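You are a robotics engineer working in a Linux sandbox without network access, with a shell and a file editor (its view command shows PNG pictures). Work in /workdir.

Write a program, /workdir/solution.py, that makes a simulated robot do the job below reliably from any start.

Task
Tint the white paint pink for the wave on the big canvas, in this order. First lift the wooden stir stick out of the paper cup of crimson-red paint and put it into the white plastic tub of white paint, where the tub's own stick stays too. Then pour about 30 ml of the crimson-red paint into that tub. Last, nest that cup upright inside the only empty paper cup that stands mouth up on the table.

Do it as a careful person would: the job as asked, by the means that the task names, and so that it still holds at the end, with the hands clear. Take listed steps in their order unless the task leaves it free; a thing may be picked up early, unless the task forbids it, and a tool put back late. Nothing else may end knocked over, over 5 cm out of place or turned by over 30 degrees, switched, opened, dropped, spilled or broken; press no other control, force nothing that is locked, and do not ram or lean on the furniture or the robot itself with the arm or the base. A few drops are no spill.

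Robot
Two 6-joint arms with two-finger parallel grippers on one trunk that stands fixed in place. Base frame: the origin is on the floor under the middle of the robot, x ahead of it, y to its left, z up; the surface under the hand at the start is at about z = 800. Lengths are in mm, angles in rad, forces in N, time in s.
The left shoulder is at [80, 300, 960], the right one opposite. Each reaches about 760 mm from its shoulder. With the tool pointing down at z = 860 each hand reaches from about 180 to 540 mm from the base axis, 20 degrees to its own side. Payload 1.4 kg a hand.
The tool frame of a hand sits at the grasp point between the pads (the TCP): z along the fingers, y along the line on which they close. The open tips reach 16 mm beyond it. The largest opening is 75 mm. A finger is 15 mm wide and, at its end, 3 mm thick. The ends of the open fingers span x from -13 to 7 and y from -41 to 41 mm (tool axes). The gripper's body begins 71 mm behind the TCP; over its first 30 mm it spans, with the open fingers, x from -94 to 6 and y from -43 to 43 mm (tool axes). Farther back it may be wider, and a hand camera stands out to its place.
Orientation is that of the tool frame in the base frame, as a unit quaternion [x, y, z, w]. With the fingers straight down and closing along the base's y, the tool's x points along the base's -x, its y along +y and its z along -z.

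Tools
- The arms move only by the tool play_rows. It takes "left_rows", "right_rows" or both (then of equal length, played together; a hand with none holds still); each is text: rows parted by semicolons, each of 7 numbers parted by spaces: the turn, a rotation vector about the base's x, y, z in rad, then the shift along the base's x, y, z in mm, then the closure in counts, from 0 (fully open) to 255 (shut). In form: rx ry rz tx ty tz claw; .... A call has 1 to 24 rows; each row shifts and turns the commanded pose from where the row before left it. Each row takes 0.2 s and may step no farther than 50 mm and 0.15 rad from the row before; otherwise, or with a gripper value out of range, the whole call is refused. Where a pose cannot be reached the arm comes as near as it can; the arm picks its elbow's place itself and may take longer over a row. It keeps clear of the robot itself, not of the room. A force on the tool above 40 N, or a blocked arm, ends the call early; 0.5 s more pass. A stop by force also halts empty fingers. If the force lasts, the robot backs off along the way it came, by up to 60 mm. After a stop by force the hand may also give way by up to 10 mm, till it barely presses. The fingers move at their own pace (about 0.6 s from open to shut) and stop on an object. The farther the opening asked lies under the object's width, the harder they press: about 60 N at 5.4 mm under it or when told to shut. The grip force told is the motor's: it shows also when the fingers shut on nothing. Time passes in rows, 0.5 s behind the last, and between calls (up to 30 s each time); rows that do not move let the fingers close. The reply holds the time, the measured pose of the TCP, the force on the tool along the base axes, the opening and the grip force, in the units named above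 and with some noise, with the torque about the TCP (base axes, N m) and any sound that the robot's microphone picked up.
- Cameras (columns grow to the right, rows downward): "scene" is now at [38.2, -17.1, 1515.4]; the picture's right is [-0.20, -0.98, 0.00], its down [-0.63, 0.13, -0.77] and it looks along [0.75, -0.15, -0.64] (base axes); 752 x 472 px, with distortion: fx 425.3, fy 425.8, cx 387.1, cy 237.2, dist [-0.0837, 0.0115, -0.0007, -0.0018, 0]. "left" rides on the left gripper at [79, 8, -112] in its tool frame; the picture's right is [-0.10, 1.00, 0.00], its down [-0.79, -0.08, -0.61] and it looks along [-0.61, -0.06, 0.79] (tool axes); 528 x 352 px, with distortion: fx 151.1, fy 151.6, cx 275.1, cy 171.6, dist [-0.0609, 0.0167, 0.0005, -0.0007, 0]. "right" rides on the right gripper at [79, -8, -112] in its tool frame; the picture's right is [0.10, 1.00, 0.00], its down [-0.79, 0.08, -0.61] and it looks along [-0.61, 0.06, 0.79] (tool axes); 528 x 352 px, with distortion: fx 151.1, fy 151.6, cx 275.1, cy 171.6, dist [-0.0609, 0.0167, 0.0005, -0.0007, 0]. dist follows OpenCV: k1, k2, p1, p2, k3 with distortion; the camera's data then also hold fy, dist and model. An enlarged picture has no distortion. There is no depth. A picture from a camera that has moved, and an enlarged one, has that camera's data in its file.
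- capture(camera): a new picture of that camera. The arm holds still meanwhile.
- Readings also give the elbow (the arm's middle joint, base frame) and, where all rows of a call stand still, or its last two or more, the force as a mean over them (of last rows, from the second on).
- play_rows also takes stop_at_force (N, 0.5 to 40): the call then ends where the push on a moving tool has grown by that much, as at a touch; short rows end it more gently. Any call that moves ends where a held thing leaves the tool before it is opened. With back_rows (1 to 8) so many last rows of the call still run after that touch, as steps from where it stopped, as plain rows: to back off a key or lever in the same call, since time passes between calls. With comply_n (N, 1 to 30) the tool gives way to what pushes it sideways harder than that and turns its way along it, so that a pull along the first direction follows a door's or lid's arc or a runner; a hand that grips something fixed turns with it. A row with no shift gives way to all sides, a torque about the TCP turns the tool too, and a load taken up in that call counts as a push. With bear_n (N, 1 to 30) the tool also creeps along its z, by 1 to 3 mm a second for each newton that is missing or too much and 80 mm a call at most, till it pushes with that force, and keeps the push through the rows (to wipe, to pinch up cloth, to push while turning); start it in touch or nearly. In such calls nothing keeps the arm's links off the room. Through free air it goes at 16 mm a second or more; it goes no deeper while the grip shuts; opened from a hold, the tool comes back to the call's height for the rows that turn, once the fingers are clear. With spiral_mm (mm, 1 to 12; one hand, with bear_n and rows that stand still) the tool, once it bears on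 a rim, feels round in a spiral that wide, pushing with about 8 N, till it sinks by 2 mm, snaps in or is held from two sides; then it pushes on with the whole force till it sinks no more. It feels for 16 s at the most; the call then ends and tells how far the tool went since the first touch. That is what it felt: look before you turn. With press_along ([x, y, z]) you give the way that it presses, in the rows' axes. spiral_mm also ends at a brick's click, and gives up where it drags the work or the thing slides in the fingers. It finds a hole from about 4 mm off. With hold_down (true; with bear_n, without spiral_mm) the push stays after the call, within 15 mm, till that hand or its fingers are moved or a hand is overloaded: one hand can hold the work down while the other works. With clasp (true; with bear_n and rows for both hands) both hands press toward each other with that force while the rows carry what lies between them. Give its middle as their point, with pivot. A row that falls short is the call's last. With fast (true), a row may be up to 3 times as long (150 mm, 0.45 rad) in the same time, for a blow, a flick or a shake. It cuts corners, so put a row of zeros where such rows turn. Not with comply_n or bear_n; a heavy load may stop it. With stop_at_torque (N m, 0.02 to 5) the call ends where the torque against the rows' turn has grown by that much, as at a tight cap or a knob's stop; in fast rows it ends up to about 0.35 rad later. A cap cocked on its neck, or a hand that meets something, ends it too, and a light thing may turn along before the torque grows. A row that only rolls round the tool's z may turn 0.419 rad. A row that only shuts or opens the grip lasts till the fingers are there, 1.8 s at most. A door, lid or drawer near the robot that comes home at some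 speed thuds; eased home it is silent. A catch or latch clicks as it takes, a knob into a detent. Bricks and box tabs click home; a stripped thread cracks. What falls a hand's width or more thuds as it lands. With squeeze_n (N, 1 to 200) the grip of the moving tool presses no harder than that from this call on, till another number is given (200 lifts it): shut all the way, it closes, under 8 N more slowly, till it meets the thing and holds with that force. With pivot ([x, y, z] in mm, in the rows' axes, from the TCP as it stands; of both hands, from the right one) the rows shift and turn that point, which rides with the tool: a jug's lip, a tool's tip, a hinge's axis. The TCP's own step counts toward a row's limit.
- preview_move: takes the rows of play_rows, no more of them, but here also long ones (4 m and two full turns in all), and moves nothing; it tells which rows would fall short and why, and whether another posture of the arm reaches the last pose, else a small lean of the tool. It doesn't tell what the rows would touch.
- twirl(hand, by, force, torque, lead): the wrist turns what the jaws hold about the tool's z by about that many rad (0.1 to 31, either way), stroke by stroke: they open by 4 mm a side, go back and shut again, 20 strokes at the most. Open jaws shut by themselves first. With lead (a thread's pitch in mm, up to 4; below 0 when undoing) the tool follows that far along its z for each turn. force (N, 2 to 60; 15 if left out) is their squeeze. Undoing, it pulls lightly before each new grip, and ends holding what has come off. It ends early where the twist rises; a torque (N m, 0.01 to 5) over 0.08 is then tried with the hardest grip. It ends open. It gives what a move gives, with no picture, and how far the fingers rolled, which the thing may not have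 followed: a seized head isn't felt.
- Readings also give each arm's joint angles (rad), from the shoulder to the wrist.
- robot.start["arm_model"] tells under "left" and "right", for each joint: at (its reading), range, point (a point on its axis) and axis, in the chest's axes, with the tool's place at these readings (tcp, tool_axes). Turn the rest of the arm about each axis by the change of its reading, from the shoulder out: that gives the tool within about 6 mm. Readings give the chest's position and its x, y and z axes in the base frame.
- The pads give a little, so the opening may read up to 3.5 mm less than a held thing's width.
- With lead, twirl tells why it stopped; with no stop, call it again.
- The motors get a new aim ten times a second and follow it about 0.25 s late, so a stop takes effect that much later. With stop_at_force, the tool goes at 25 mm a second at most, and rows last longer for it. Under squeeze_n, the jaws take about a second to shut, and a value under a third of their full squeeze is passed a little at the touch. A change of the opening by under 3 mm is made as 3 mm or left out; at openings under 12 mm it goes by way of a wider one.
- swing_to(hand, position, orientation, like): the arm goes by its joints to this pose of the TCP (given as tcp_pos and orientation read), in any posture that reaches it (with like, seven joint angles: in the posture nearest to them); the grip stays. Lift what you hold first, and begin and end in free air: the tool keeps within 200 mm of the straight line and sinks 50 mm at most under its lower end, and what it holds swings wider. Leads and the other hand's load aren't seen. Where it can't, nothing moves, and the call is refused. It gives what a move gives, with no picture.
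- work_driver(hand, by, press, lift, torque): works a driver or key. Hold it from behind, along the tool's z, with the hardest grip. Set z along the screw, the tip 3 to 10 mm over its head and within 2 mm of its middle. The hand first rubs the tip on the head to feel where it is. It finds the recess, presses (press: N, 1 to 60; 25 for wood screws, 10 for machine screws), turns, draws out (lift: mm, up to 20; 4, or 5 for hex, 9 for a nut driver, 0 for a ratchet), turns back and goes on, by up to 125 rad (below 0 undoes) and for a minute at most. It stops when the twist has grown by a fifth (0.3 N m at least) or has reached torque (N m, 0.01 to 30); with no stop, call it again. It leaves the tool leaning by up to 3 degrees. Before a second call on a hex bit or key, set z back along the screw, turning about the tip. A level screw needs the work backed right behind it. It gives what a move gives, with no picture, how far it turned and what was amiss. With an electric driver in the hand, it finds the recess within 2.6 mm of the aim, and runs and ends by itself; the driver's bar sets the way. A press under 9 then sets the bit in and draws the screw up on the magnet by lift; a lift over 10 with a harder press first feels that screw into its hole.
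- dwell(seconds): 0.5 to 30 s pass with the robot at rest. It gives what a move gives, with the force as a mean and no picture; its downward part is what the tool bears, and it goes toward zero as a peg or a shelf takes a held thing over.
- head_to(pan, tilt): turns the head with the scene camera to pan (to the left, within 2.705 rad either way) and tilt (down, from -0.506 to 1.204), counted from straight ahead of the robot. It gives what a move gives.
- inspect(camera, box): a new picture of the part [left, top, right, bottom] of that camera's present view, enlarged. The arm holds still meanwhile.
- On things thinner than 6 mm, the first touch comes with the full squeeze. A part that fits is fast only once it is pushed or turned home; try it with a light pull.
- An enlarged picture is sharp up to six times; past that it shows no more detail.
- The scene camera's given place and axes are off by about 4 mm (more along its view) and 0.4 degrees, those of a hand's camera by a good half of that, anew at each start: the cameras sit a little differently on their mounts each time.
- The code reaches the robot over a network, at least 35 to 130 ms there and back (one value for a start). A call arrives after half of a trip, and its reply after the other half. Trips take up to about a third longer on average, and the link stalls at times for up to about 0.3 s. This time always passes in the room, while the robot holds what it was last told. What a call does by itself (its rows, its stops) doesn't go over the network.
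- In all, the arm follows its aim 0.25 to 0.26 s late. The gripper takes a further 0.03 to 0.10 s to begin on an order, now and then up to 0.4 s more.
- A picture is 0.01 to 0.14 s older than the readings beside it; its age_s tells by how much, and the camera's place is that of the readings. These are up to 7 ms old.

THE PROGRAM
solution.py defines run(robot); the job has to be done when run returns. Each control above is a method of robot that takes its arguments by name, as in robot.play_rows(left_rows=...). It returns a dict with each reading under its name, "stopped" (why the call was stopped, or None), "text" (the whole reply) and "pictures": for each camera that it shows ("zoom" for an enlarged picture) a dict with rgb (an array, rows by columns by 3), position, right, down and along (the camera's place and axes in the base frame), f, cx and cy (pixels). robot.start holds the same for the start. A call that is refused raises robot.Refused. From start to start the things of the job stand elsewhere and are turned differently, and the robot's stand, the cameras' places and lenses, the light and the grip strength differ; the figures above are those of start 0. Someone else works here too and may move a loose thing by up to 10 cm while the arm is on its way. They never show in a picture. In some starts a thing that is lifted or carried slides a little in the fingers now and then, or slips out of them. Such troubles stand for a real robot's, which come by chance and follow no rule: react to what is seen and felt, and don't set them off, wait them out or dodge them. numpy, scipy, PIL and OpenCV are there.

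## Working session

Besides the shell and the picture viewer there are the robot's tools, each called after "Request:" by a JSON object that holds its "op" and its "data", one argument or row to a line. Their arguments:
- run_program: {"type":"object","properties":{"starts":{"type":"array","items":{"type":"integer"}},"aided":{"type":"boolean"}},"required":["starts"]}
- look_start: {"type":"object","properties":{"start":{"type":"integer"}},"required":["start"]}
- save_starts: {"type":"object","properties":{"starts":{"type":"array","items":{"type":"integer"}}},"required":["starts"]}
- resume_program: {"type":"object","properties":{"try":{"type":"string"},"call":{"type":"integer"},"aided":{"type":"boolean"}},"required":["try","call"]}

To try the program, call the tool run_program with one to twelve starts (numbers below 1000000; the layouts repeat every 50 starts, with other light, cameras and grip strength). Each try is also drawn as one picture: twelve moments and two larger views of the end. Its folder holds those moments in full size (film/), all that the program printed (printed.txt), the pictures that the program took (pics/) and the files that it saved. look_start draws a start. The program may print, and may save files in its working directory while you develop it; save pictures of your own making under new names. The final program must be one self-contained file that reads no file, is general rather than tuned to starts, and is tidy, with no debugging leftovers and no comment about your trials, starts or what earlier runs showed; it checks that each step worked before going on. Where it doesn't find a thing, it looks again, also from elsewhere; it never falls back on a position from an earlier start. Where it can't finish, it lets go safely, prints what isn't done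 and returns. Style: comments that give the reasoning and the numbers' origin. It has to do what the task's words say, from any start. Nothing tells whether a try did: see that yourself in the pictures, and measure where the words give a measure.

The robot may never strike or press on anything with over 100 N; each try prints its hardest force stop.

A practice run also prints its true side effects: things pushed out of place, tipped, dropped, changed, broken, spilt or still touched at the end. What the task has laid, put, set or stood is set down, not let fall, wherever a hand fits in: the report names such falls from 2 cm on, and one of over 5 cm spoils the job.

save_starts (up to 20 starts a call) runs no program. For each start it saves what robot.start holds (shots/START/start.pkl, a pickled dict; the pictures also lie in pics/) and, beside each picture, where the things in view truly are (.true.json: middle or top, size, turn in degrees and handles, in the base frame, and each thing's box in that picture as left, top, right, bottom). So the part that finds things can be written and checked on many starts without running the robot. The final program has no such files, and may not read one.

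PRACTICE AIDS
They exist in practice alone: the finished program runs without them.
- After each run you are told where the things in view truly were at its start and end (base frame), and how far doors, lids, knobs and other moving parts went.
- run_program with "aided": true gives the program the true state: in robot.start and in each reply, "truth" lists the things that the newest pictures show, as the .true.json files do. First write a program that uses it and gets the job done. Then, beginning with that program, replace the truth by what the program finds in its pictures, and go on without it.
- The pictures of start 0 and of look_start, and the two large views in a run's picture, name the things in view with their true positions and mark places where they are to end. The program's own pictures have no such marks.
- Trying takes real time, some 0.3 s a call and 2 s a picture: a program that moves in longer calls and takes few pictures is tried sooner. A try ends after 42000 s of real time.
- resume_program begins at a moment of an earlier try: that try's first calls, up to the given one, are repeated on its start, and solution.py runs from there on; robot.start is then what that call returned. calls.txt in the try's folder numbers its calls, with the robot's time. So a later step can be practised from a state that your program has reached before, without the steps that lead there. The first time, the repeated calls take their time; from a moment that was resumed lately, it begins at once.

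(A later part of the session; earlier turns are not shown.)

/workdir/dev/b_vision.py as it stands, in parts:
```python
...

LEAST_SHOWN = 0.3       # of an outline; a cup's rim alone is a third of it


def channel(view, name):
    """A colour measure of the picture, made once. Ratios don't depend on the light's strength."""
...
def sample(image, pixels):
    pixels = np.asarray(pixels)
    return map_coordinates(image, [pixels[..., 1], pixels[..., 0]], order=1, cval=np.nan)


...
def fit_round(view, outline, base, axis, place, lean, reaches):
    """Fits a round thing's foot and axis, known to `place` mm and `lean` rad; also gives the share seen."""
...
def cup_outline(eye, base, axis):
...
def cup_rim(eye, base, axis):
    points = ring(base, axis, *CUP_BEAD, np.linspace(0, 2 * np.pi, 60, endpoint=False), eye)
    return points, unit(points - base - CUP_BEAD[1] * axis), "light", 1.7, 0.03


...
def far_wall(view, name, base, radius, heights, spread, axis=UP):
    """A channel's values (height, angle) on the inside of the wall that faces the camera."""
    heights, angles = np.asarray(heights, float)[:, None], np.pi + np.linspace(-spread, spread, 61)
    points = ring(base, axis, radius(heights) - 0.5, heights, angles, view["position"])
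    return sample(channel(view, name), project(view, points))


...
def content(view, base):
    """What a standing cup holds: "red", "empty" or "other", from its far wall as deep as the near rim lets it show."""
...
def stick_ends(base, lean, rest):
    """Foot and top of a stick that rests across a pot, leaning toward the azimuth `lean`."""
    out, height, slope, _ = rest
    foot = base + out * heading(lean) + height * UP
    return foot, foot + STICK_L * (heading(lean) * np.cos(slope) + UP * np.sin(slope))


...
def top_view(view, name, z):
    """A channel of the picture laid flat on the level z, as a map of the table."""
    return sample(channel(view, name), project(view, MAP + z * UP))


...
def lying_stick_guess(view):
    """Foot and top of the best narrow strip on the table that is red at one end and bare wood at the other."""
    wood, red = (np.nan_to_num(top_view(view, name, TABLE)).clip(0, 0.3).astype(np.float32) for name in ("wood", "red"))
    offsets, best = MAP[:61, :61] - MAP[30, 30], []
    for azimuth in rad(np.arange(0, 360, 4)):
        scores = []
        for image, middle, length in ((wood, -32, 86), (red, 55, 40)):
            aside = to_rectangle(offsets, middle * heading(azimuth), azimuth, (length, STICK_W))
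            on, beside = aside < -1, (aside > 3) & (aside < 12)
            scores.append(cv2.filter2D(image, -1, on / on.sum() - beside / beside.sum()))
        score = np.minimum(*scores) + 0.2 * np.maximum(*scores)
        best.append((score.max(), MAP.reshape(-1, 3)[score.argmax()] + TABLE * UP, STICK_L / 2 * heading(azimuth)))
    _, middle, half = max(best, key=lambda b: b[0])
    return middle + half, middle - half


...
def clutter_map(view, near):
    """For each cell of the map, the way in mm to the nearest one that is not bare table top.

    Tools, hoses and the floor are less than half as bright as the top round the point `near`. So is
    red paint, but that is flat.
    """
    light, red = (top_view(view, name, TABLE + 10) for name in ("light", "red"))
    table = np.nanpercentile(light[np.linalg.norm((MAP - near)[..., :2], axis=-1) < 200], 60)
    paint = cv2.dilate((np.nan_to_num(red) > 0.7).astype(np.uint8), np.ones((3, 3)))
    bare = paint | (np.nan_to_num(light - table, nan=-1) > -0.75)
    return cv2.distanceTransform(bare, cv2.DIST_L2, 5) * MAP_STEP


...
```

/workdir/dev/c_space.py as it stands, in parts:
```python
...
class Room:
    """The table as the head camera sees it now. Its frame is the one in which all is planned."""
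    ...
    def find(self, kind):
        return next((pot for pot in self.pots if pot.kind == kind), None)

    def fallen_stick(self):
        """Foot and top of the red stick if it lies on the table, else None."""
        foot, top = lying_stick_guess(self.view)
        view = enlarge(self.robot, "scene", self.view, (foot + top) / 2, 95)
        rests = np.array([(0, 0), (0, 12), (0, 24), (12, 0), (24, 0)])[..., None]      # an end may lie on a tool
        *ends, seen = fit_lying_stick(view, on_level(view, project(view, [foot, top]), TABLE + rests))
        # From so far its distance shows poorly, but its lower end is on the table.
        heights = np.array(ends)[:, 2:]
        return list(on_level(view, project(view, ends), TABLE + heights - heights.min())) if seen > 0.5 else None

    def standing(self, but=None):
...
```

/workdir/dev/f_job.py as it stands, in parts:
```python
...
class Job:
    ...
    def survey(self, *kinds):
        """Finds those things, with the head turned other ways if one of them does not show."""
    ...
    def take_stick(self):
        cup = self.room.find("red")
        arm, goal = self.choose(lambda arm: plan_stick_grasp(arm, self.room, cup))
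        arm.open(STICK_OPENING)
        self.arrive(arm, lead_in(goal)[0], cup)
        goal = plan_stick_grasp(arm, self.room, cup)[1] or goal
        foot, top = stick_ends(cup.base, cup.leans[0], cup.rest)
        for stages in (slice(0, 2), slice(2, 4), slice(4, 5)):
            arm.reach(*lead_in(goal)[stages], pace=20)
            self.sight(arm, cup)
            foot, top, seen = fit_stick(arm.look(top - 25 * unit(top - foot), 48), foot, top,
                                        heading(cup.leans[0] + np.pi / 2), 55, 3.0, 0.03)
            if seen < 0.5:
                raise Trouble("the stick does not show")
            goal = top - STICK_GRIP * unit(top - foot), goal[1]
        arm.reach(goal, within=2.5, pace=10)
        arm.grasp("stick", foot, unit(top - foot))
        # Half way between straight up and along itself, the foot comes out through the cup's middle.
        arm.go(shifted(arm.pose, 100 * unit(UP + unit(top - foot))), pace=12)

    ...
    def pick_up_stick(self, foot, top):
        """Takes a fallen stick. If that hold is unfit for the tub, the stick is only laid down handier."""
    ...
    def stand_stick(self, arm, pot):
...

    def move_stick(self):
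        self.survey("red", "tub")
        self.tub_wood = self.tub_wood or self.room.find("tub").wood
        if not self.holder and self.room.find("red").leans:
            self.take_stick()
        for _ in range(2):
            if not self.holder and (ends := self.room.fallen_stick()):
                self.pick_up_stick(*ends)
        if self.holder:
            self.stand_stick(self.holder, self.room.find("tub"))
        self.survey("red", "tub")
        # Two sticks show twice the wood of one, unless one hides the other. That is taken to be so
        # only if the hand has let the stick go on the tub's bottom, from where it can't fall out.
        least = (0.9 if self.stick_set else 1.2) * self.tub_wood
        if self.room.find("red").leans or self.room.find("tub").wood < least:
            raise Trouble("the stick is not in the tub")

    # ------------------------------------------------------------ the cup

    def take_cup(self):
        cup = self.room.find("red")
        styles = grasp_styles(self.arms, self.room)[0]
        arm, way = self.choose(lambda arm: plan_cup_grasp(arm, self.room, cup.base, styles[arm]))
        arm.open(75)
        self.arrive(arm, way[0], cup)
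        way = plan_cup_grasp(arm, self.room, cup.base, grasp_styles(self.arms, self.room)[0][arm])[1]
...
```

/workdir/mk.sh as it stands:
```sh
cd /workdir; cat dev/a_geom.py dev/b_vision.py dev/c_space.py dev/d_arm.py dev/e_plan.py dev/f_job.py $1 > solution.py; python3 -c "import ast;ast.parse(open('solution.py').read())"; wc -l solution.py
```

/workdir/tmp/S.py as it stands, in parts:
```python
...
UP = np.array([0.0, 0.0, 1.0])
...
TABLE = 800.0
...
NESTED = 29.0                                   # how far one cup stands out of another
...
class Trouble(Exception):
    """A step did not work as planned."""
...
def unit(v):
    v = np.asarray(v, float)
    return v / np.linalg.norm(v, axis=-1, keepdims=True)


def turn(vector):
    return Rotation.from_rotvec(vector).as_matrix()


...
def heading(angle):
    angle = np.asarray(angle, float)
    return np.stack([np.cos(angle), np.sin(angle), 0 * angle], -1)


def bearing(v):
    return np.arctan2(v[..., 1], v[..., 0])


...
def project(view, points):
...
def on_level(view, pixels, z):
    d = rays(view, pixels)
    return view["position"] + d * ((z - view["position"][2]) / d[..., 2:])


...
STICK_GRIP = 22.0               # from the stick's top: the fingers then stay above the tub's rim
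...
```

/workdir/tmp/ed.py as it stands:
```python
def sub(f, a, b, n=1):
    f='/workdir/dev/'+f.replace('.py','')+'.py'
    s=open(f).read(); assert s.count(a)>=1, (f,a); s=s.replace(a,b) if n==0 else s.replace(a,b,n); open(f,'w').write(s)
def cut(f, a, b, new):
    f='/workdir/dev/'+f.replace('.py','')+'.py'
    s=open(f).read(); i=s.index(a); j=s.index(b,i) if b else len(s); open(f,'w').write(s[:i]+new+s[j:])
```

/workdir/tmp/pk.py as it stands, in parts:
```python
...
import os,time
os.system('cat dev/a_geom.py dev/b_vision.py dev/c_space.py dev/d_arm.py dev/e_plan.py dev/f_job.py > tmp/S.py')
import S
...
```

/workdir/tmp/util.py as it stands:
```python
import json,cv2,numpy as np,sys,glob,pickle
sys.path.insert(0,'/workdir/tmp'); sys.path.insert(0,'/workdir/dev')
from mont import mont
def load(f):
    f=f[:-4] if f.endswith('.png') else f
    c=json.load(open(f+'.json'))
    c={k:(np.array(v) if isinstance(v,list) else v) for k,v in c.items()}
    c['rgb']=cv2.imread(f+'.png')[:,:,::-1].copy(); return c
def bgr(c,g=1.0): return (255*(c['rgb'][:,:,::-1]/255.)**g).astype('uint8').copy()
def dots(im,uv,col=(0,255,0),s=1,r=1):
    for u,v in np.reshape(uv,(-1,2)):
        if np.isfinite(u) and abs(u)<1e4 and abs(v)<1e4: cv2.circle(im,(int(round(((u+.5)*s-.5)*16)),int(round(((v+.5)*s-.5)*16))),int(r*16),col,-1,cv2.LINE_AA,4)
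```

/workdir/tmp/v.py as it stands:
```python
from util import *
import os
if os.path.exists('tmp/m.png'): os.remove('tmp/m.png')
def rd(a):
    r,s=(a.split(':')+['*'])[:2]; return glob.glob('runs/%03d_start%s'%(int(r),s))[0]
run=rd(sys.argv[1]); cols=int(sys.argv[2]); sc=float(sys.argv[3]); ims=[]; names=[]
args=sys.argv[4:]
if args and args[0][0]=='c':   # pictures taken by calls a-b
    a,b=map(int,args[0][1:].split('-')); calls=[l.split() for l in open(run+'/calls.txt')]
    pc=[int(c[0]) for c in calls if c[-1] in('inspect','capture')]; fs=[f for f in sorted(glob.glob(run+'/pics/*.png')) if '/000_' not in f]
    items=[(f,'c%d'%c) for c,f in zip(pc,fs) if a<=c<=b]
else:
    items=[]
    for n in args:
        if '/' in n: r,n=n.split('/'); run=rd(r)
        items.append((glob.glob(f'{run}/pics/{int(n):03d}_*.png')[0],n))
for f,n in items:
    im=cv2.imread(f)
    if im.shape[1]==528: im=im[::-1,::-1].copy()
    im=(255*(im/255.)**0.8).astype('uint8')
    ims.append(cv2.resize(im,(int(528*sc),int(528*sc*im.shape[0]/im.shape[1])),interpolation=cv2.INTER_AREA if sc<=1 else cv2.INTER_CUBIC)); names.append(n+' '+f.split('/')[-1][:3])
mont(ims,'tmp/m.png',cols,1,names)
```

Request:
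{"op": "run_program", "data": {
  "starts": [18,25,14,22],
  "aided": true
}}

```text
start 18: the program ran to its end; ended at 184 s after 139 calls; force stops 0; side effects: none; picture: runs/066_start18/film.png
truly, at the start (base frame, mm): magenta stir stick middle [575.0, -62.0, 867.0], turned 148.0 degrees; white paint tub middle [410.0, -135.0, 854.0], turned 90.0 degrees; magenta paint cup middle [593.0, -73.0, 839.0], turned 90.0 degrees; empty paper cup middle [674.0, 94.0, 839.0], turned 152.0 degrees; white stir stick middle [407.0, -126.0, 861.0], turned 109.0 degrees; upturned paper cup middle [554.0, -178.0, 839.0], turned -50.0 degrees; airbrush middle [422.0, 42.0, 808.0], turned 179.0 degrees; airbrush trigger middle [412.0, 15.0, 811.0], slid to -0.0 (shut 0.0, open 3.0); large wet canvas middle [750.0, -450.0, 893.0], turned 90.0 degrees; blue stir stick middle [658.0, -18.0, 867.0], turned -173.0 degrees; blue paint cup middle [679.0, -16.0, 839.0], turned 90.0 degrees; upturned paper cup middle [554.0, -722.0, 839.0], turned -50.0 degrees
truly, at the end (base frame, mm): magenta stir stick middle [413.0, -156.0, 864.0], turned -27.0 degrees; white paint tub middle [410.0, -135.0, 854.0], turned 90.0 degrees; magenta paint cup middle [593.0, -73.0, 839.0], turned 91.0 degrees; empty paper cup middle [674.0, 94.0, 839.0], turned 152.0 degrees; white stir stick middle [407.0, -126.0, 861.0], turned 109.0 degrees; upturned paper cup middle [554.0, -178.0, 839.0], turned -50.0 degrees; upturned paper cup middle [554.0, -722.0, 839.0], turned -50.0 degrees
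truly, parts that move: airbrush trigger slides from 0 (shut) to 3 (open) mm: -0 at the start, -0 to -0 on the way, -0 at the end
Setback: dropped on purpose
Done: about 0 ml poured.
shut l 14.4 [549.7 -43.7 905.5] az-28 p25 F [1.7, -1.7, 0.1] dz -4.8
release stick [528.2 -54.1 890.1] tilt 35.6
TROUBLE 40 dropped on purpose
fallen [[510.0, -54.0, 800.0], [423.0, 68.0, 823.0]] [464.0, 3.0, 811.0] [800.0, 823.0]
shut l 14.0 [488.1 -39.4 816.2] az-55 p56 F [1.4, -0.3, 5.0] dz 15.1
release stick [357.8 140.4 794.9] tilt 78.3
fallen [[360.0, 158.0, 800.0], [252.0, 52.0, 802.0]] [304.0, 101.0, 801.0] [800.0, 802.0]
shut l 14.0 [256.1  55.6 813.6] az-133 p79 F [-0.3, 1.0, 7.2] dz 13.4
release stick [ 385.9 -141.4  809.5] tilt 19.1
fallen [[515.0, 174.0, 824.0], [533.0, 320.0, 800.0]] [413.0, -156.0, 864.0] [803.0, 925.0]
peak MB 212 limit (-1, -1) (-1, -1)

start 25: the program ran to its end; ended at 189 s after 155 calls; force stops 0; side effects: none; picture: runs/066_start25/film.png
truly, at the start (base frame, mm): magenta stir stick middle [575.0, -62.0, 867.0], turned 148.0 degrees; white paint tub middle [410.0, -135.0, 854.0], turned 90.0 degrees; magenta paint cup middle [593.0, -73.0, 839.0], turned 90.0 degrees; empty paper cup middle [663.0, 80.0, 839.0], turned 17.0 degrees; white stir stick middle [407.0, -126.0, 861.0], turned 109.0 degrees; upturned paper cup middle [554.0, -178.0, 839.0], turned -50.0 degrees; airbrush middle [422.0, 42.0, 808.0], turned 179.0 degrees; airbrush trigger middle [412.0, 15.0, 811.0], slid to -0.0 (shut 0.0, open 3.0); large wet canvas middle [750.0, -450.0, 893.0], turned 90.0 degrees; blue stir stick middle [658.0, -18.0, 867.0], turned -173.0 degrees; blue paint cup middle [679.0, -16.0, 839.0], turned 90.0 degrees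; upturned paper cup middle [554.0, -722.0, 839.0], turned -50.0 degrees
truly, at the end (base frame, mm): magenta stir stick middle [294.0, -323.0, 807.0], turned -140.0 degrees; white paint tub middle [410.0, -135.0, 854.0], turned 90.0 degrees; magenta paint cup middle [597.0, -60.0, 839.0], turned 116.0 degrees; empty paper cup middle [663.0, 80.0, 839.0], turned 17.0 degrees; white stir stick middle [407.0, -126.0, 861.0], turned 109.0 degrees; upturned paper cup middle [554.0, -178.0, 839.0], turned -50.0 degrees; upturned paper cup middle [554.0, -722.0, 839.0], turned -50.0 degrees
truly, parts that move: airbrush trigger slides from 0 (shut) to 3 (open) mm: -0 at the start, -0 to -0 on the way, -0 at the end
Setback: dropped on purpose
Setback: stopped in row 13 (right hand): the held thing left the tool; the commanded pose is now the measured one
Setback: the fallen stick does not show
Setback: the fallen stick does not show
Setback: the fallen stick does not show
Not done: the stick is not in the tub; the paint is not poured; the cup is not nested
shut l 14.2 [550.9 -45.9 908.6] az-28 p25 F [-2.2, 2.3, 0.5] dz 5.2
release stick [514.7 -74.  895.3] tilt 36.3
TROUBLE 38 dropped on purpose
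fallen [[494.0, -51.0, 800.0], [378.0, 40.0, 817.0]] [437.0, -3.0, 812.0] [799.0, 826.0]
shut r 14.2 [443.5 -25.5 813.8] az-38 p79 F [-4.5, -2.4, 3.1] dz 12.7
STOPPED stopped in row 13 (right hand): the held thing left the tool; the commanded pose is now the measured one
TROUBLE 72 stopped in row 13 (right hand): the held thing left the tool; the commanded pose is now the measured one
release stick [ 338.5 -309.3  948.6] tilt 76.5
fallen [[352.0, -281.0, 802.0], [237.0, -380.0, 800.0]] [294.0, -323.0, 807.0] [800.0, 815.0]
TROUBLE 95 the fallen stick does not show
fallen [[352.0, -281.0, 802.0], [237.0, -380.0, 800.0]] [294.0, -323.0, 807.0] [800.0, 815.0]
TROUBLE 119 the fallen stick does not show
fallen [[352.0, -281.0, 802.0], [237.0, -380.0, 800.0]] [294.0, -323.0, 807.0] [800.0, 815.0]
TROUBLE 143 the fallen stick does not show
peak MB 212 limit (-1, -1) (-1, -1)

start 14: the program ran to its end; ended at 187 s after 131 calls; force stops 0; side effects: none; picture: runs/066_start14/film.png
truly, at the start (base frame, mm): magenta stir stick middle [625.0, -62.0, 867.0], turned 148.0 degrees; white paint tub middle [460.0, -135.0, 854.0], turned 90.0 degrees; magenta paint cup middle [643.0, -73.0, 839.0], turned 90.0 degrees; empty paper cup middle [720.0, 80.0, 839.0], turned 161.0 degrees; white stir stick middle [457.0, -126.0, 861.0], turned 109.0 degrees; upturned paper cup middle [604.0, -178.0, 839.0], turned -50.0 degrees; airbrush middle [472.0, 42.0, 808.0], turned 179.0 degrees; airbrush trigger middle [462.0, 15.0, 811.0], slid to -0.0 (shut 0.0, open 3.0); blue stir stick middle [708.0, -18.0, 867.0], turned -173.0 degrees; large wet canvas middle [800.0, -450.0, 893.0], turned 90.0 degrees; blue paint cup middle [729.0, -16.0, 839.0],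 turned 90.0 degrees
truly, at the end (base frame, mm): magenta stir stick middle [444.0, -130.0, 863.0], turned 110.0 degrees; white paint tub middle [460.0, -135.0, 854.0], turned 90.0 degrees; magenta paint cup middle [643.0, -73.0, 839.0], turned 90.0 degrees; empty paper cup middle [720.0, 80.0, 839.0], turned 161.0 degrees; white stir stick middle [458.0, -126.0, 861.0], turned 109.0 degrees; upturned paper cup middle [604.0, -178.0, 839.0], turned -50.0 degrees
truly, parts that move: airbrush trigger slides from 0 (shut) to 3 (open) mm: -0 at the start, -0 to -0 on the way, -0 at the end
Setback: dropped on purpose
Done: about 0 ml poured.
shut l 14.5 [591.  -43.1 906.2] az-30 p25 F [2.8, -1.6, 0.3] dz -8.4
release stick [578.3 -56.8 903.4] tilt 36.6
TROUBLE 39 dropped on purpose
fallen [[573.0, -35.0, 800.0], [432.0, 20.0, 821.0]] [507.0, -6.0, 811.0] [800.0, 822.0]
shut l 14.3 [503.5 -10.2 816.3] az-21 p56 F [0.0, 0.5, 5.8] dz 19.9
release stick [389.6 121.9 803.3] tilt 79.5
fallen [[392.0, 125.0, 800.0], [279.0, 25.0, 804.0]] [340.0, 78.0, 801.0] [800.0, 802.0]
shut l 14.3 [292.3  34.  815.4] az39 p66 F [-1.0, -1.5, 6.5] dz 15.5
release stick [ 435.3 -148.   805.5] tilt 11.9
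fallen [[82.0, 7.0, 800.0], [223.0, 49.0, 826.0]] [443.0, -130.0, 864.0] [804.0, 923.0]
peak MB 212 limit (-1, -1) (-1, -1)

start 22: the program ran to its end; ended at 191 s after 137 calls; force stops 0; side effects: none; picture: runs/066_start22/film.png
truly, at the start (base frame, mm): magenta stir stick middle [625.0, -12.0, 867.0], turned 148.0 degrees; white paint tub middle [460.0, -85.0, 854.0], turned 90.0 degrees; magenta paint cup middle [643.0, -23.0, 839.0], turned 90.0 degrees; empty paper cup middle [740.0, 143.0, 839.0], turned -22.0 degrees; white stir stick middle [457.0, -76.0, 861.0], turned 109.0 degrees; airbrush middle [472.0, 92.0, 808.0], turned 179.0 degrees; airbrush trigger middle [462.0, 65.0, 811.0], slid to -0.0 (shut 0.0, open 3.0); upturned paper cup middle [604.0, -128.0, 839.0], turned -50.0 degrees; blue stir stick middle [708.0, 32.0, 867.0], turned -173.0 degrees; large wet canvas middle [800.0, -400.0, 893.0], turned 90.0 degrees; blue paint cup middle [729.0, 34.0, 839.0], turned 90.0 degrees; upturned paper cup middle [604.0, -672.0, 839.0], turned -50.0 degrees
truly, at the end (base frame, mm): magenta stir stick middle [460.0, -105.0, 863.0], turned -37.0 degrees; white paint tub middle [460.0, -85.0, 854.0], turned 90.0 degrees; magenta paint cup middle [643.0, -23.0, 839.0], turned 90.0 degrees; empty paper cup middle [740.0, 143.0, 839.0], turned -22.0 degrees; upturned paper cup middle [604.0, -672.0, 839.0], turned -50.0 degrees; white stir stick middle [458.0, -76.0, 861.0], turned 109.0 degrees; airbrush middle [472.0, 92.0, 808.0], turned 179.0 degrees
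truly, parts that move: airbrush trigger slides from 0 (shut) to 3 (open) mm: -0 at the start, -0 to -0 on the way, -0 at the end
Setback: dropped on purpose
Done: about 0 ml poured.
shut l 14.4 [607.6   0.2 907.8] az-32 p25 F [-0.3, 0.7, 0.3] dz -12.0
release stick [578.2 -24.5 899.4] tilt 36.3
TROUBLE 40 dropped on purpose
fallen [[564.0, -20.0, 800.0], [461.0, 90.0, 817.0]] [505.0, 36.0, 810.0] [800.0, 821.0]
shut l 14.0 [523.   21.6 817.6] az-46 p56 F [-3.2, 1.8, 5.6] dz 17.7
release stick [381.3 168.7 798.6] tilt 80.1
fallen [[374.0, 186.0, 800.0], [266.0, 79.0, 801.0]] [316.0, 133.0, 801.0] [800.0, 802.0]
shut l 14.0 [276.7  80.1 813. ] az-11 p89 F [-3.2, -0.2, 10.2] dz 13.4
release stick [438.6 -92.4 804.9] tilt 20.4
fallen None [460.0, -105.0, 863.0] [803.0, 924.0]
peak MB 212 limit (-1, -1) (-1, -1)
```

```bash
cd /workdir; export OMP_NUM_THREADS=1 OPENBLAS_NUM_THREADS=1; grep -E "TRUTH|shut|STOPPED|load" runs/058_start716175/log.txt | head -12 | cut -c1-150; echo; awk '$1>=26 && $1<=37' runs/066_start25/log.txt | cut -c1-170;  python3 - <<'E'
import glob,cv2,numpy as np
ims=[]
for s in (18,14,22):
    f=sorted(glob.glob('runs/066_start%d/pics/*_zoom.png'%s))[-1]
    im=cv2.imread(f); ims.append(cv2.resize(im,(480,int(480*im.shape[0]/im.shape[1]))))
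h=max(i.shape[0] for i in ims)
cv2.imwrite('tmp/m.png',np.hstack([np.pad(i,((0,h-i.shape[0]),(0,0),(0,0))) for i in ims]))
E
```

```text
 33    TRUTH magenta stir stick [579.0, -57.0, 868.0] 155.0 56 [805.0, 932.0]
 33    TRUTH magenta paint cup [597.0, -70.0, 839.0] 98.0 0 [800.0, 878.0]
 34 shut l 14.4 [549.4 -44.8 907.1] az-28 p25
 35    TRUTH magenta stir stick [576.0, -63.0, 867.0] 169.0 125 [805.0, 929.0]
 35 STOPPED stopped in row 12 (left hand): the held thing left the tool; the commanded pose is now the measured one
 36 shut l 0.0 [527.1 -26.  995.1] az-27 p25
 66 shut l 14.6 [546.3 -59.3 907.4] az-14 p25
 67    TRUTH magenta stir stick [550.0, -56.0, 957.0] 170.0 125 [895.0, 1020.0]
 68   load stick [ 61.1   0.1 112.5] [ -0.1 -59.3] w 14.6
 69    TRUTH magenta stir stick [550.0, -57.0, 1004.0] 170.0 125 [942.0, 1067.0]
 70    TRUTH magenta stir stick [361.0, -64.0, 1017.0] 121.0 102 [944.0, 1091.0]
 74   load stick [ 60.3   0.8 113. ] [ -0.1 -59.3] w 14.6

 26   sight [-0.6  2.5  0.7] ax [-0.7  0. ] off [-1.1 -1.1 -4.1] twist [ 1.4  0.4 -0. ] tcp-base [-56.8  35.9 116.4]
 28 reach l [549.  -46.5 907.8] az-28 p25 miss [-1.4 -0.8 -0.3] tw [-0.2  0.2 -0.1] lead [-0.   0.4  0. ] slack 127
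 30   sight [0.9 0.9 0.2] ax [-0. -0.] off [-1.9 -2.  -4.4] twist [ 1.3  0.5 -0. ] tcp-base [-44.   27.8 107.5]
 32 reach l [550.1 -47.3 908.2] az-28 p25 miss [-1.3  0.6 -0.6] tw [0.1 0.1 0.1] lead [-0.   0.4  0. ] slack 126
 33    TRUTH magenta stir stick [577.0, -57.0, 869.0] 155.0 58 [805.0, 933.0]
 33    TRUTH magenta paint cup [598.0, -60.0, 839.0] 116.0 0 [800.0, 878.0]
 34 shut l 14.2 [550.9 -45.9 908.6] az-28 p25 F [-2.2, 2.3, 0.5] dz 5.2
 35    TRUTH magenta stir stick [552.0, -37.0, 960.0] 155.0 58 [896.0, 1024.0]
 36    TRUTH magenta stir stick [481.0, -37.0, 958.0] 156.0 61 [893.0, 1024.0]
 36 release stick [514.7 -74.  895.3] tilt 36.3
 37    TRUTH magenta stir stick [437.0, -3.0, 812.0] 143.0 11 [799.0, 826.0]
 37    NOTE {'heard': 'thud'}
```

View /workdir/tmp/m.png

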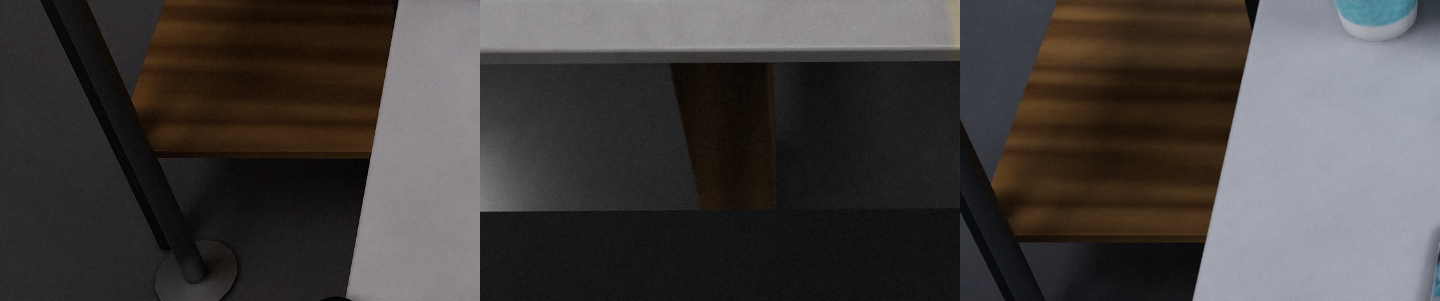

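```bash
cd /workdir/tmp; python3 - <<'E'
from ed import *
sub('b_vision','''    wood, red = (np.nan_to_num(top_view(view, name, TABLE)).clip(0, 0.3).astype(np.float32) for name in ("wood", "red"))
''','''    wood, red = (np.nan_to_num(top_view(view, name, TABLE) - least).clip(0, 0.3).astype(np.float32)
                 for name, least in (("wood", 0), ("red", CRIMSON - 0.2)))
''')
sub('b_vision','''LEAST_SHOWN = 0.3       # of an outline; a cup's rim alone is a third of it
''','''LEAST_SHOWN = 0.3       # of an outline; a cup's rim alone is a third of it
CRIMSON = 0.7           # in the red channel, where the paint in full light has 1.1 and brown wood 0.4
''')
sub('b_vision','(np.nan_to_num(red) > 0.7)','(np.nan_to_num(red) > CRIMSON)')
sub('c_space','''        # From so far its distance shows poorly, but its lower end is on the table.
        heights = np.array(ends)[:, 2:]
        return list(on_level(view, project(view, ends), TABLE + heights - heights.min())) if seen > 0.5 else None
''','''        wet = np.linspace(*ends, 31)[2:6]
        if seen < 0.5 or not np.median(sample(channel(view, "red"), project(view, wet))) > CRIMSON:
            return None
        # From so far its distance shows poorly, but its lower end is on the table.
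        heights = np.array(ends)[:, 2:]
        return list(on_level(view, project(view, ends), TABLE + heights - heights.min()))
''')
sub('f_job','''        foot, top = stick_ends(cup.base, cup.leans[0], cup.rest)
        for stages''','''        foot, top = stick_ends(cup.base, cup.leans[0], cup.rest)
        planned, axes = top - foot, goal[1]
        for stages''')
sub('f_job','''            goal = top - STICK_GRIP * unit(top - foot), goal[1]
''','''            # The hand turns with the stick: fingers that shut askew on it would lever the cup round.
            askew = np.cross(unit(planned[:2].tolist() + [0]), unit((top - foot) * [1, 1, 0])).clip(-0.12, 0.12)
            goal = top - STICK_GRIP * unit(top - foot), turn(askew) @ axes
''')
sub('f_job','''        planned, axes = top - foot, goal[1]
''','''        axes = goal[1]
''')
sub('f_job','''np.cross(unit(planned[:2].tolist() + [0]), unit((top - foot) * [1, 1, 0])).clip(-0.12, 0.12)''','''np.cross(heading(cup.leans[0]), heading(bearing(top - foot))).clip(-0.12, 0.12)''')
E
cd ..; export OMP_NUM_THREADS=1 OPENBLAS_NUM_THREADS=1; cat > tmp/fp.py <<'E'
from util import *
import os,time
os.system('cat dev/a_geom.py dev/b_vision.py dev/c_space.py dev/d_arm.py dev/e_plan.py dev/f_job.py > tmp/S.py')
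import S
from S import *
np.set_printoptions(suppress=True, precision=2, linewidth=200)
for run in sorted(glob.glob('runs/06[456]_start*')):
    out=[]
    sc=[f for f in sorted(glob.glob(run+'/pics/*_scene.png')) if '/000_' not in f]
    for f in (sc[0],sc[1],sc[-1]):
        v=load(f); foot,top=lying_stick_guess(v); wet=np.linspace(foot,top,31)[2:6]
        out.append('%s red %.2f'%(((foot+top)/2)[:2].round(), np.median(sample(channel(v,'red'),project(v,wet)))))
    print(run[5:],' | '.join(out))
E
python3 tmp/fp.py
```

```text
064_start18 [1050.  246.] red 0.35 | [456.   3.] red 1.06 | [381. 588.] red 1.08
064_start29 [1035.  186.] red 0.76 | [570. -39.] red 1.01 | [570. -39.] red 1.00
064_start36 [1110.  243.] red 0.45 | [513. -30.] red 1.01 | [1110.  243.] red 0.42
064_start7 [1095.  237.] red 0.38 | [498.   3.] red 1.02 | [1098.  237.] red 0.54
065_start18 [1050.  246.] red 0.39 | [453.  -6.] red 1.00 | [303.  96.] red 1.09
065_start29 [1032.  189.] red 0.77 | [576. -42.] red 0.98 | [576. -42.] red 0.97
065_start41 [1029.  237.] red 0.80 | [564. -21.] red 1.01 | [468. 138.] red 1.08
065_start5 [1020.  285.] red 0.70 | [579.  75.] red 0.94 | [579.  75.] red 0.96
066_start14 [1086.  243.] red 0.29 | [504.  -3.] red 0.96 | [981. 240.] red 0.69
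066_start18 [1050.  246.] red 0.38 | [471.  12.] red 1.04 | [1050.  246.] red 0.36
066_start22 [1026.  273.] red 0.62 | [519.  36.] red 1.00 | [1026.  273.] red 0.63
066_start25 [1044.  237.] red 0.31 | [438.  -3.] red 1.06 | [ 288. -333.] red 0.86
```

```bash
cd /workdir/tmp; python3 - <<'E'
from ed import *
cut('f_job','    def move_stick(self):','    # ------------------------------------------------------------ the cup','''    def stick_in_tub(self):
        """Two sticks show twice the wood of one, unless one hides the other.

        That is taken to be so only if the hand has let the stick go on the tub's bottom, from where
        it can't fall out.
        """
        least = (0.9 if self.stick_set else 1.2) * self.tub_wood
        return not self.room.find("red").leans and self.room.find("tub").wood >= least

    def move_stick(self):
        self.survey("red", "tub")
        self.tub_wood = self.tub_wood or self.room.find("tub").wood
        if not self.holder and self.room.find("red").leans:
            self.take_stick()
        for _ in range(2):
            if not self.holder and not self.stick_in_tub() and (ends := self.room.fallen_stick()):
                self.pick_up_stick(*ends)
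        if self.holder:
            self.stand_stick(self.holder, self.room.find("tub"))
        self.survey("red", "tub")
        if not self.stick_in_tub():
            raise Trouble("the stick is not in the tub")

''')
E
cd ..; sed -n '/def take_stick/,/def lower_on_tips/p' dev/f_job.py; sh mk.sh dev/z_dbg.py; awk 'length>120{print FILENAME": "FNR": "length}' dev/[a-f]_*.py
```

```text
    def take_stick(self):
        cup = self.room.find("red")
        arm, goal = self.choose(lambda arm: plan_stick_grasp(arm, self.room, cup))
        arm.open(STICK_OPENING)
        self.arrive(arm, lead_in(goal)[0], cup)
        goal = plan_stick_grasp(arm, self.room, cup)[1] or goal
        foot, top = stick_ends(cup.base, cup.leans[0], cup.rest)
        axes = goal[1]
        for stages in (slice(0, 2), slice(2, 4), slice(4, 5)):
            arm.reach(*lead_in(goal)[stages], pace=20)
            self.sight(arm, cup)
            foot, top, seen = fit_stick(arm.look(top - 25 * unit(top - foot), 48), foot, top,
                                        heading(cup.leans[0] + np.pi / 2), 55, 3.0, 0.03)
            if seen < 0.5:
                raise Trouble("the stick does not show")
            # The hand turns with the stick: fingers that shut askew on it would lever the cup round.
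            askew = np.cross(heading(cup.leans[0]), heading(bearing(top - foot))).clip(-0.12, 0.12)
            goal = top - STICK_GRIP * unit(top - foot), turn(askew) @ axes
        arm.reach(goal, within=2.5, pace=10)
        arm.grasp("stick", foot, unit(top - foot))
        # Half way between straight up and along itself, the foot comes out through the cup's middle.
        arm.go(shifted(arm.pose, 100 * unit(UP + unit(top - foot))), pace=12)

    def lower_on_tips(self, arm, way):
1880 solution.py
```

Request:
{"op": "run_program", "data": {
  "starts": [25,716175,218770,29],
  "aided": true
}}

```text
start 25: the program ran to its end; ended at 193 s after 164 calls; force stops 0; side effects: none; picture: runs/067_start25/film.png
truly, at the start (base frame, mm): magenta stir stick middle [575.0, -62.0, 867.0], turned 148.0 degrees; white paint tub middle [410.0, -135.0, 854.0], turned 90.0 degrees; magenta paint cup middle [593.0, -73.0, 839.0], turned 90.0 degrees; empty paper cup middle [663.0, 80.0, 839.0], turned 17.0 degrees; white stir stick middle [407.0, -126.0, 861.0], turned 109.0 degrees; upturned paper cup middle [554.0, -178.0, 839.0], turned -50.0 degrees; airbrush middle [422.0, 42.0, 808.0], turned 179.0 degrees; airbrush trigger middle [412.0, 15.0, 811.0], slid to -0.0 (shut 0.0, open 3.0); large wet canvas middle [750.0, -450.0, 893.0], turned 90.0 degrees; blue stir stick middle [658.0, -18.0, 867.0], turned -173.0 degrees; blue paint cup middle [679.0, -16.0, 839.0], turned 90.0 degrees; upturned paper cup middle [554.0, -722.0, 839.0], turned -50.0 degrees
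truly, at the end (base frame, mm): magenta stir stick middle [391.0, -128.0, 864.0], turned 105.0 degrees; white paint tub middle [410.0, -135.0, 854.0], turned 90.0 degrees; magenta paint cup middle [661.0, 79.0, 868.0], turned 66.0 degrees; empty paper cup middle [661.0, 79.0, 839.0], turned 20.0 degrees; white stir stick middle [408.0, -126.0, 861.0], turned 108.0 degrees; upturned paper cup middle [554.0, -178.0, 839.0], turned -50.0 degrees; upturned paper cup middle [554.0, -722.0, 839.0], turned -50.0 degrees
truly, parts that move: airbrush trigger slides from 0 (shut) to 3 (open) mm: -0 at the start, -0 to -0 on the way, -0 at the end
Done: about 31 ml poured.
shut l 14.3 [547.8 -44.2 906.3] az-35 p25 F [0.0, 0.4, 1.7] dz 8.4
release stick [ 392.3 -155.3  808.7] tilt 20.5
shut l 58.9 [588.9 -76.3 865.1] az-11 p28 F [-5.2, 3.5, 1.4] dz 7.6
meter: paint 94 poured 0 tilt 62.4 (nom 62.2) true 64 -1 0 0 2 3 5 7 11 15 18 21 22 24 26 26 26 27 29
poured 31.4
release cup [658.7  76.9 832.3] tilt 0.3
  true [662.0, 79.0, 872.0] 0 [832.0, 911.0]
peak MB 212 limit (-1, -1) (-1, -1)

start 716175: the program ran to its end; ended at 258 s after 338 calls; force stops 0; side effects: none; picture: runs/067_start716175/film.png
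truly, at the start (base frame, mm): magenta stir stick middle [575.0, -62.0, 867.0], turned 148.0 degrees; white paint tub middle [410.0, -135.0, 854.0], turned 90.0 degrees; magenta paint cup middle [593.0, -73.0, 839.0], turned 90.0 degrees; empty paper cup middle [663.0, 80.0, 839.0], turned 17.0 degrees; white stir stick middle [407.0, -126.0, 861.0], turned 109.0 degrees; upturned paper cup middle [554.0, -178.0, 839.0], turned -50.0 degrees; airbrush middle [422.0, 42.0, 808.0], turned 179.0 degrees; airbrush trigger middle [412.0, 15.0, 811.0], slid to -0.0 (shut 0.0, open 3.0); blue stir stick middle [658.0, -18.0, 867.0], turned -173.0 degrees; large wet canvas middle [750.0, -450.0, 893.0], turned 90.0 degrees; blue paint cup middle [679.0, -16.0, 839.0], turned 90.0 degrees
truly, at the end (base frame, mm): magenta stir stick middle [389.0, -127.0, 864.0], turned 102.0 degrees; white paint tub middle [410.0, -135.0, 854.0], turned 90.0 degrees; magenta paint cup middle [663.0, 79.0, 868.0], turned 65.0 degrees; empty paper cup middle [663.0, 79.0, 839.0], turned 19.0 degrees; white stir stick middle [408.0, -126.0, 862.0], turned 108.0 degrees; upturned paper cup middle [554.0, -178.0, 839.0], turned -50.0 degrees; upturned paper cup middle [554.0, -722.0, 839.0], turned -50.0 degrees
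truly, parts that move: airbrush trigger slides from 0 (shut) to 3 (open) mm: -0 at the start, -0 to -0 on the way, -0 at the end
Setback: the nested red cup was not found
Setback: the red cup was not found
Setback: the red cup was not found
Setback: the red cup was not found
Setback: the red cup was not found
Not done: the cup is not nested
shut l 14.4 [546.5 -45.1 907.7] az-35 p25 F [-1.1, 0.3, 2.0] dz 8.0
release stick [ 386.  -147.8  808.2] tilt 12.5
shut l 56.9 [587.4 -76.  864.2] az-12 p28 F [-1.9, 1.1, 1.6] dz 6.6
meter: paint 106 poured 0 tilt 61.1 (nom 59.0) true 61 0 0 1 1 3 4 5 7 10 11 15 16 20 21 22 22 24 29
poured 28.9
release cup [659.9  76.9 828.4] tilt 0.1
  true [664.0, 78.0, 867.0] 1 [827.0, 906.0]
TROUBLE 186 the nested red cup was not found
TROUBLE 222 the red cup was not found
TROUBLE 258 the red cup was not found
TROUBLE 294 the red cup was not found
TROUBLE 330 the red cup was not found
peak MB 212 limit (-1, -1) (-1, -1)

start 218770: the program ran to its end; ended at 311 s after 228 calls; force stops 0; side effects: none; picture: runs/067_start218770/film.png
truly, at the start (base frame, mm): magenta stir stick middle [725.0, -62.0, 867.0], turned 148.0 degrees; white paint tub middle [560.0, -135.0, 854.0], turned 90.0 degrees; magenta paint cup middle [743.0, -73.0, 839.0], turned 90.0 degrees; empty paper cup middle [770.0, 107.0, 839.0], turned -68.0 degrees; white stir stick middle [557.0, -126.0, 861.0], turned 109.0 degrees; airbrush middle [572.0, 42.0, 808.0], turned 179.0 degrees; upturned paper cup middle [704.0, -178.0, 839.0], turned -50.0 degrees; airbrush trigger middle [562.0, 15.0, 811.0], slid to -0.0 (shut 0.0, open 3.0)
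truly, at the end (base frame, mm): magenta stir stick middle [546.0, -130.0, 862.0], turned 112.0 degrees; white paint tub middle [560.0, -135.0, 854.0], turned 90.0 degrees; magenta paint cup middle [771.0, 107.0, 868.0], turned 135.0 degrees; empty paper cup middle [771.0, 107.0, 839.0], turned -66.0 degrees; white stir stick middle [559.0, -126.0, 862.0], turned 110.0 degrees
truly, parts that move: airbrush trigger slides from 0 (shut) to 3 (open) mm: -0 at the start, -0 to -0 on the way, -0 at the end
Setback: the red cup was moved
Done: about 29 ml poured.
TROUBLE 18 the red cup was moved
shut l 14.0 [719.8 -48.9 914. ] az-34 p19 F [5.3, -2.7, -0.6] dz -12.6
release stick [ 565.4 -154.9  805.2] tilt 20.5
shut r 60.5 [757.9 -76.4 861.9] az-9 p24 F [7.6, 4.8, 0.0] dz 3.3
release cup [721.6 -14.1 802.1] tilt 0.2
  true [708.0, -13.0, 841.0] 2 [800.0, 882.0]
shut l 60.8 [726.  -12.3 863.1] az-49 p24 F [4.4, -0.8, 2.4] dz 7.8
meter: paint 100 poured 0 tilt 60.7 (nom 60.7) true 61 0 0 0 0 2 1 4 6 9 10 15 18 21 24 27 27 28 29 29
poured 28.9
release cup [788.7 108.5 827.9] tilt 4.1
  true [764.0, 107.0, 869.0] 4 [826.0, 911.0]
peak MB 212 limit (-1, -1) (-1, -1)

start 29: the program ran to its end; ended at 274 s after 192 calls; force stops 0; side effects: none; picture: runs/067_start29/film.png
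truly, at the start (base frame, mm): magenta stir stick middle [675.0, -112.0, 867.0], turned 148.0 degrees; white paint tub middle [510.0, -185.0, 854.0], turned 90.0 degrees; magenta paint cup middle [693.0, -123.0, 839.0], turned 90.0 degrees; empty paper cup middle [766.0, 92.0, 839.0], turned -64.0 degrees; white stir stick middle [507.0, -176.0, 861.0], turned 109.0 degrees; upturned paper cup middle [654.0, -228.0, 839.0], turned -50.0 degrees; airbrush trigger middle [512.0, -35.0, 811.0], slid to -0.0 (shut 0.0, open 3.0); airbrush middle [522.0, -8.0, 808.0], turned 179.0 degrees; blue stir stick middle [758.0, -68.0, 867.0], turned -173.0 degrees
truly, at the end (base frame, mm): magenta stir stick middle [496.0, -181.0, 863.0], turned 111.0 degrees; white paint tub middle [510.0, -185.0, 854.0], turned 90.0 degrees; magenta paint cup middle [765.0, 92.0, 868.0], turned 160.0 degrees; empty paper cup middle [765.0, 92.0, 839.0], turned -68.0 degrees; white stir stick middle [510.0, -175.0, 861.0], turned 111.0 degrees; upturned paper cup middle [654.0, -228.0, 839.0], turned -50.0 degrees
truly, parts that move: airbrush trigger slides from 0 (shut) to 3 (open) mm: -0 at the start, -0 to -0 on the way, -0 at the end
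Done: about 30 ml poured.
shut l 14.3 [ 645.7 -106.1  907.7] az-30 p20 F [-0.7, 1.0, 1.8] dz 6.9
release stick [ 488.  -205.7  803.7] tilt 11.9
shut r 56.7 [ 685.2 -130.1  864.2] az-12 p28 F [-1.3, -0.5, 0.5] dz 6.9
release cup [670.2 -50.  801.8] tilt 0.4
  true [676.0, -43.0, 839.0] 1 [800.0, 879.0]
shut l 61.1 [667.6 -46.4 870. ] az-45 p19 F [0.3, 0.5, 1.8] dz 7.9
meter: paint 78 poured 0 tilt 63.2 (nom 66.7) true 65 0 -1 0 4 7 10 16 21 22 23 21 26 29
poured 29.7
release cup [761.8  86.3 828.5] tilt 1.1
  true [766.0, 93.0, 869.0] 1 [828.0, 909.0]
peak MB 212 limit (-1, -1) (-1, -1)
```

```bash
cd /workdir; export OMP_NUM_THREADS=1 OPENBLAS_NUM_THREADS=1; awk '$1>=148 && $1<=190' runs/067_start716175/log.txt | cut -c1-420; for s in 25 716175 218770 29; do echo == $s; grep -E "TRUTH magenta paint cup" runs/067_start$s/log.txt | head -1 | cut -c1-120; done; awk '$1>=14 && $1<=19' runs/067_start218770/log.txt | cut -c1-200; python3 tmp/v.py 67:716175 4 0.8 c150-163
```

```text
149   sight [-0.9 -2.2  0.2] ax [ 0.1 -0.2] off [-1.8 -3.4 -5.8] twist [1.7 0.9 0. ] tcp-base [ -2.5   5.  157.9]
150    TRUTH magenta paint cup [664.0, 80.0, 895.0] 65.0 1 [856.0, 935.0]
150 reach l [660.4  77.8 933.2] az-41 p41 miss [-0.   0.3 -5. ] tw [0.2 0.7 0.4] lead [ 2.4 -1.7  6.8] slack 13
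152   sight [ 0.4 -0.1 -0.1] ax [-0.1  0.1] off [-1.9 -3.7 -5.7] twist [1.9 1.  0. ] tcp-base [ -0.9  -0.2 128.3]
153    TRUTH magenta paint cup [664.0, 78.0, 867.0] 65.0 1 [827.0, 907.0]
153 reach l [662.1  76.4 900.2] az-41 p43 miss [-0.8 -0.6 -0.5] tw [-0.   0.1  0.2] lead [ 2.4 -1.7  6.8] slack 16
154 release cup [659.9  76.9 828.4] tilt 0.1
154   true [664.0, 78.0, 867.0] 1 [827.0, 906.0]
186 TROUBLE 186 the nested red cup was not found
== 25
 82    TRUTH magenta paint cup [535.0, -57.0, 948.0] 91.0 1 [908.0, 988.0]
== 716175
 82    TRUTH magenta paint cup [539.0, -56.0, 939.0] 92.0 6 [896.0, 982.0]
== 218770
 99    TRUTH magenta paint cup [741.0, -77.0, 839.0] 90.0 0 [800.0, 879.0]
== 29
 81    TRUTH magenta paint cup [637.0, -115.0, 953.0] 90.0 1 [913.0, 993.0]
 18    weak fit_round 0.23
 18 TROUBLE 18 the red cup was moved
```

View /workdir/tmp/m.png

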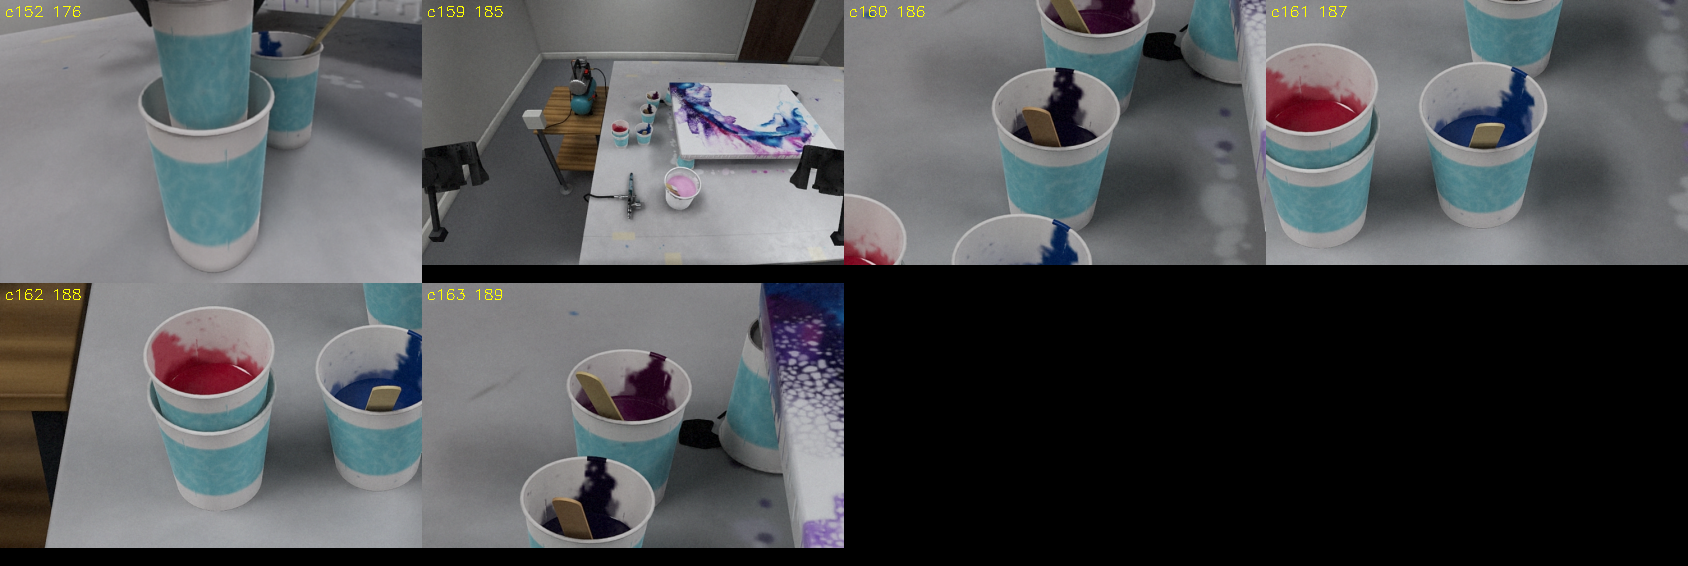

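```bash
cd /workdir; export OMP_NUM_THREADS=1 OPENBLAS_NUM_THREADS=1; cat > tmp/nc.py <<'E'
from util import *
import os
os.system('cat dev/a_geom.py dev/b_vision.py dev/c_space.py dev/d_arm.py dev/e_plan.py dev/f_job.py > tmp/S.py')
import S
from S import *
np.set_printoptions(suppress=True, precision=2, linewidth=200)
class Replay:
    def __init__(s, run, first):
        s.fs=[f for f in sorted(glob.glob(run+'/pics/*.png')) if int(f.split('/')[-1][:3])>=first]
    def capture(s,camera): return {'pictures':{'scene':load(s.fs.pop(0))}}
    def inspect(s,**k): return {'pictures':{'zoom':load(s.fs.pop(0))}}
ic=S.inner_cup
def inner(view,base):
    i,a,seen=fit_round(view, lambda *pose: [cup_rim(*pose), cup_outline(*pose)[0]], base + NESTED * UP, UP, 3.0, 0.05, (6, 4, 3, 2, 1.5))
    r=ic(view,base)
    if abs(base[1]-EY)<35 and abs(base[0]-EX)<35: print('    base',base,'inner',i-base,'tilt %.1f'%np.degrees(np.arccos(a[2])),'seen %.2f'%seen, r is not None and (content(view,r), np.array([np.nanmedian(far_wall(view,'red',r,cup_radius,[h],0.35)) for h in range(20,36,3)])))
    return r
S.inner_cup=inner
for run,EX,EY in (('runs/067_start716175',663,79),('runs/067_start25',661,79),('runs/067_start218770',771,107),('runs/067_start29',765,92)):
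    sc=[int(f.split('/')[-1][:3]) for f in sorted(glob.glob(run+'/pics/*_scene.png'))]
    for first in ([s for s in sc if s>=185][:4] if '716175' in run else sc[-1:]):
        room=Room(Replay(run,first)); print(run[5:],first,[(p.kind,p.base[:2].round().tolist()) for p in room.pots if p.base[1]>30])
E
python3 tmp/nc.py
```

```text
    base [654.72  75.69 806.67] inner [ 7.33 -0.38 20.81] tilt 1.0 seen 1.00 False
067_start716175 185 [('empty', [661.0, 76.0])]
067_start716175 192 []
    base [653.86  76.07 808.15] inner [ 7.98 -0.06 20.67] tilt 0.9 seen 1.00 False
067_start716175 199 [('empty', [662.0, 77.0])]
    base [653.7   76.3  806.96] inner [ 7.22 -0.38 20.52] tilt 1.0 seen 1.00 False
067_start716175 207 [('empty', [660.0, 77.0])]
    base [653.97  75.8  805.17] inner [ 2.39  0.4  26.17] tilt 0.3 seen 1.00 ('red', array([0.9 , 0.92, 0.96, 1.06, 1.04, 1.06], dtype=float32))
067_start25 185 [('nested red', [659.0, 76.0])]
    base [784.48 107.52 804.74] inner [-2.22 -0.08 31.87] tilt 0.8 seen 1.00 ('red', array([0.02, 0.02, 1.11, 1.12, 1.09, 1.09], dtype=float32))
067_start218770 258 [('nested red', [790.0, 108.0])]
    base [755.4   84.34 804.72] inner [ 3.15  0.42 26.  ] tilt 0.4 seen 1.00 ('red', array([0.03, 0.03, 1.1 , 1.1 , 1.11, 1.11], dtype=float32))
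067_start29 218 [('nested red', [761.0, 85.0])]
```

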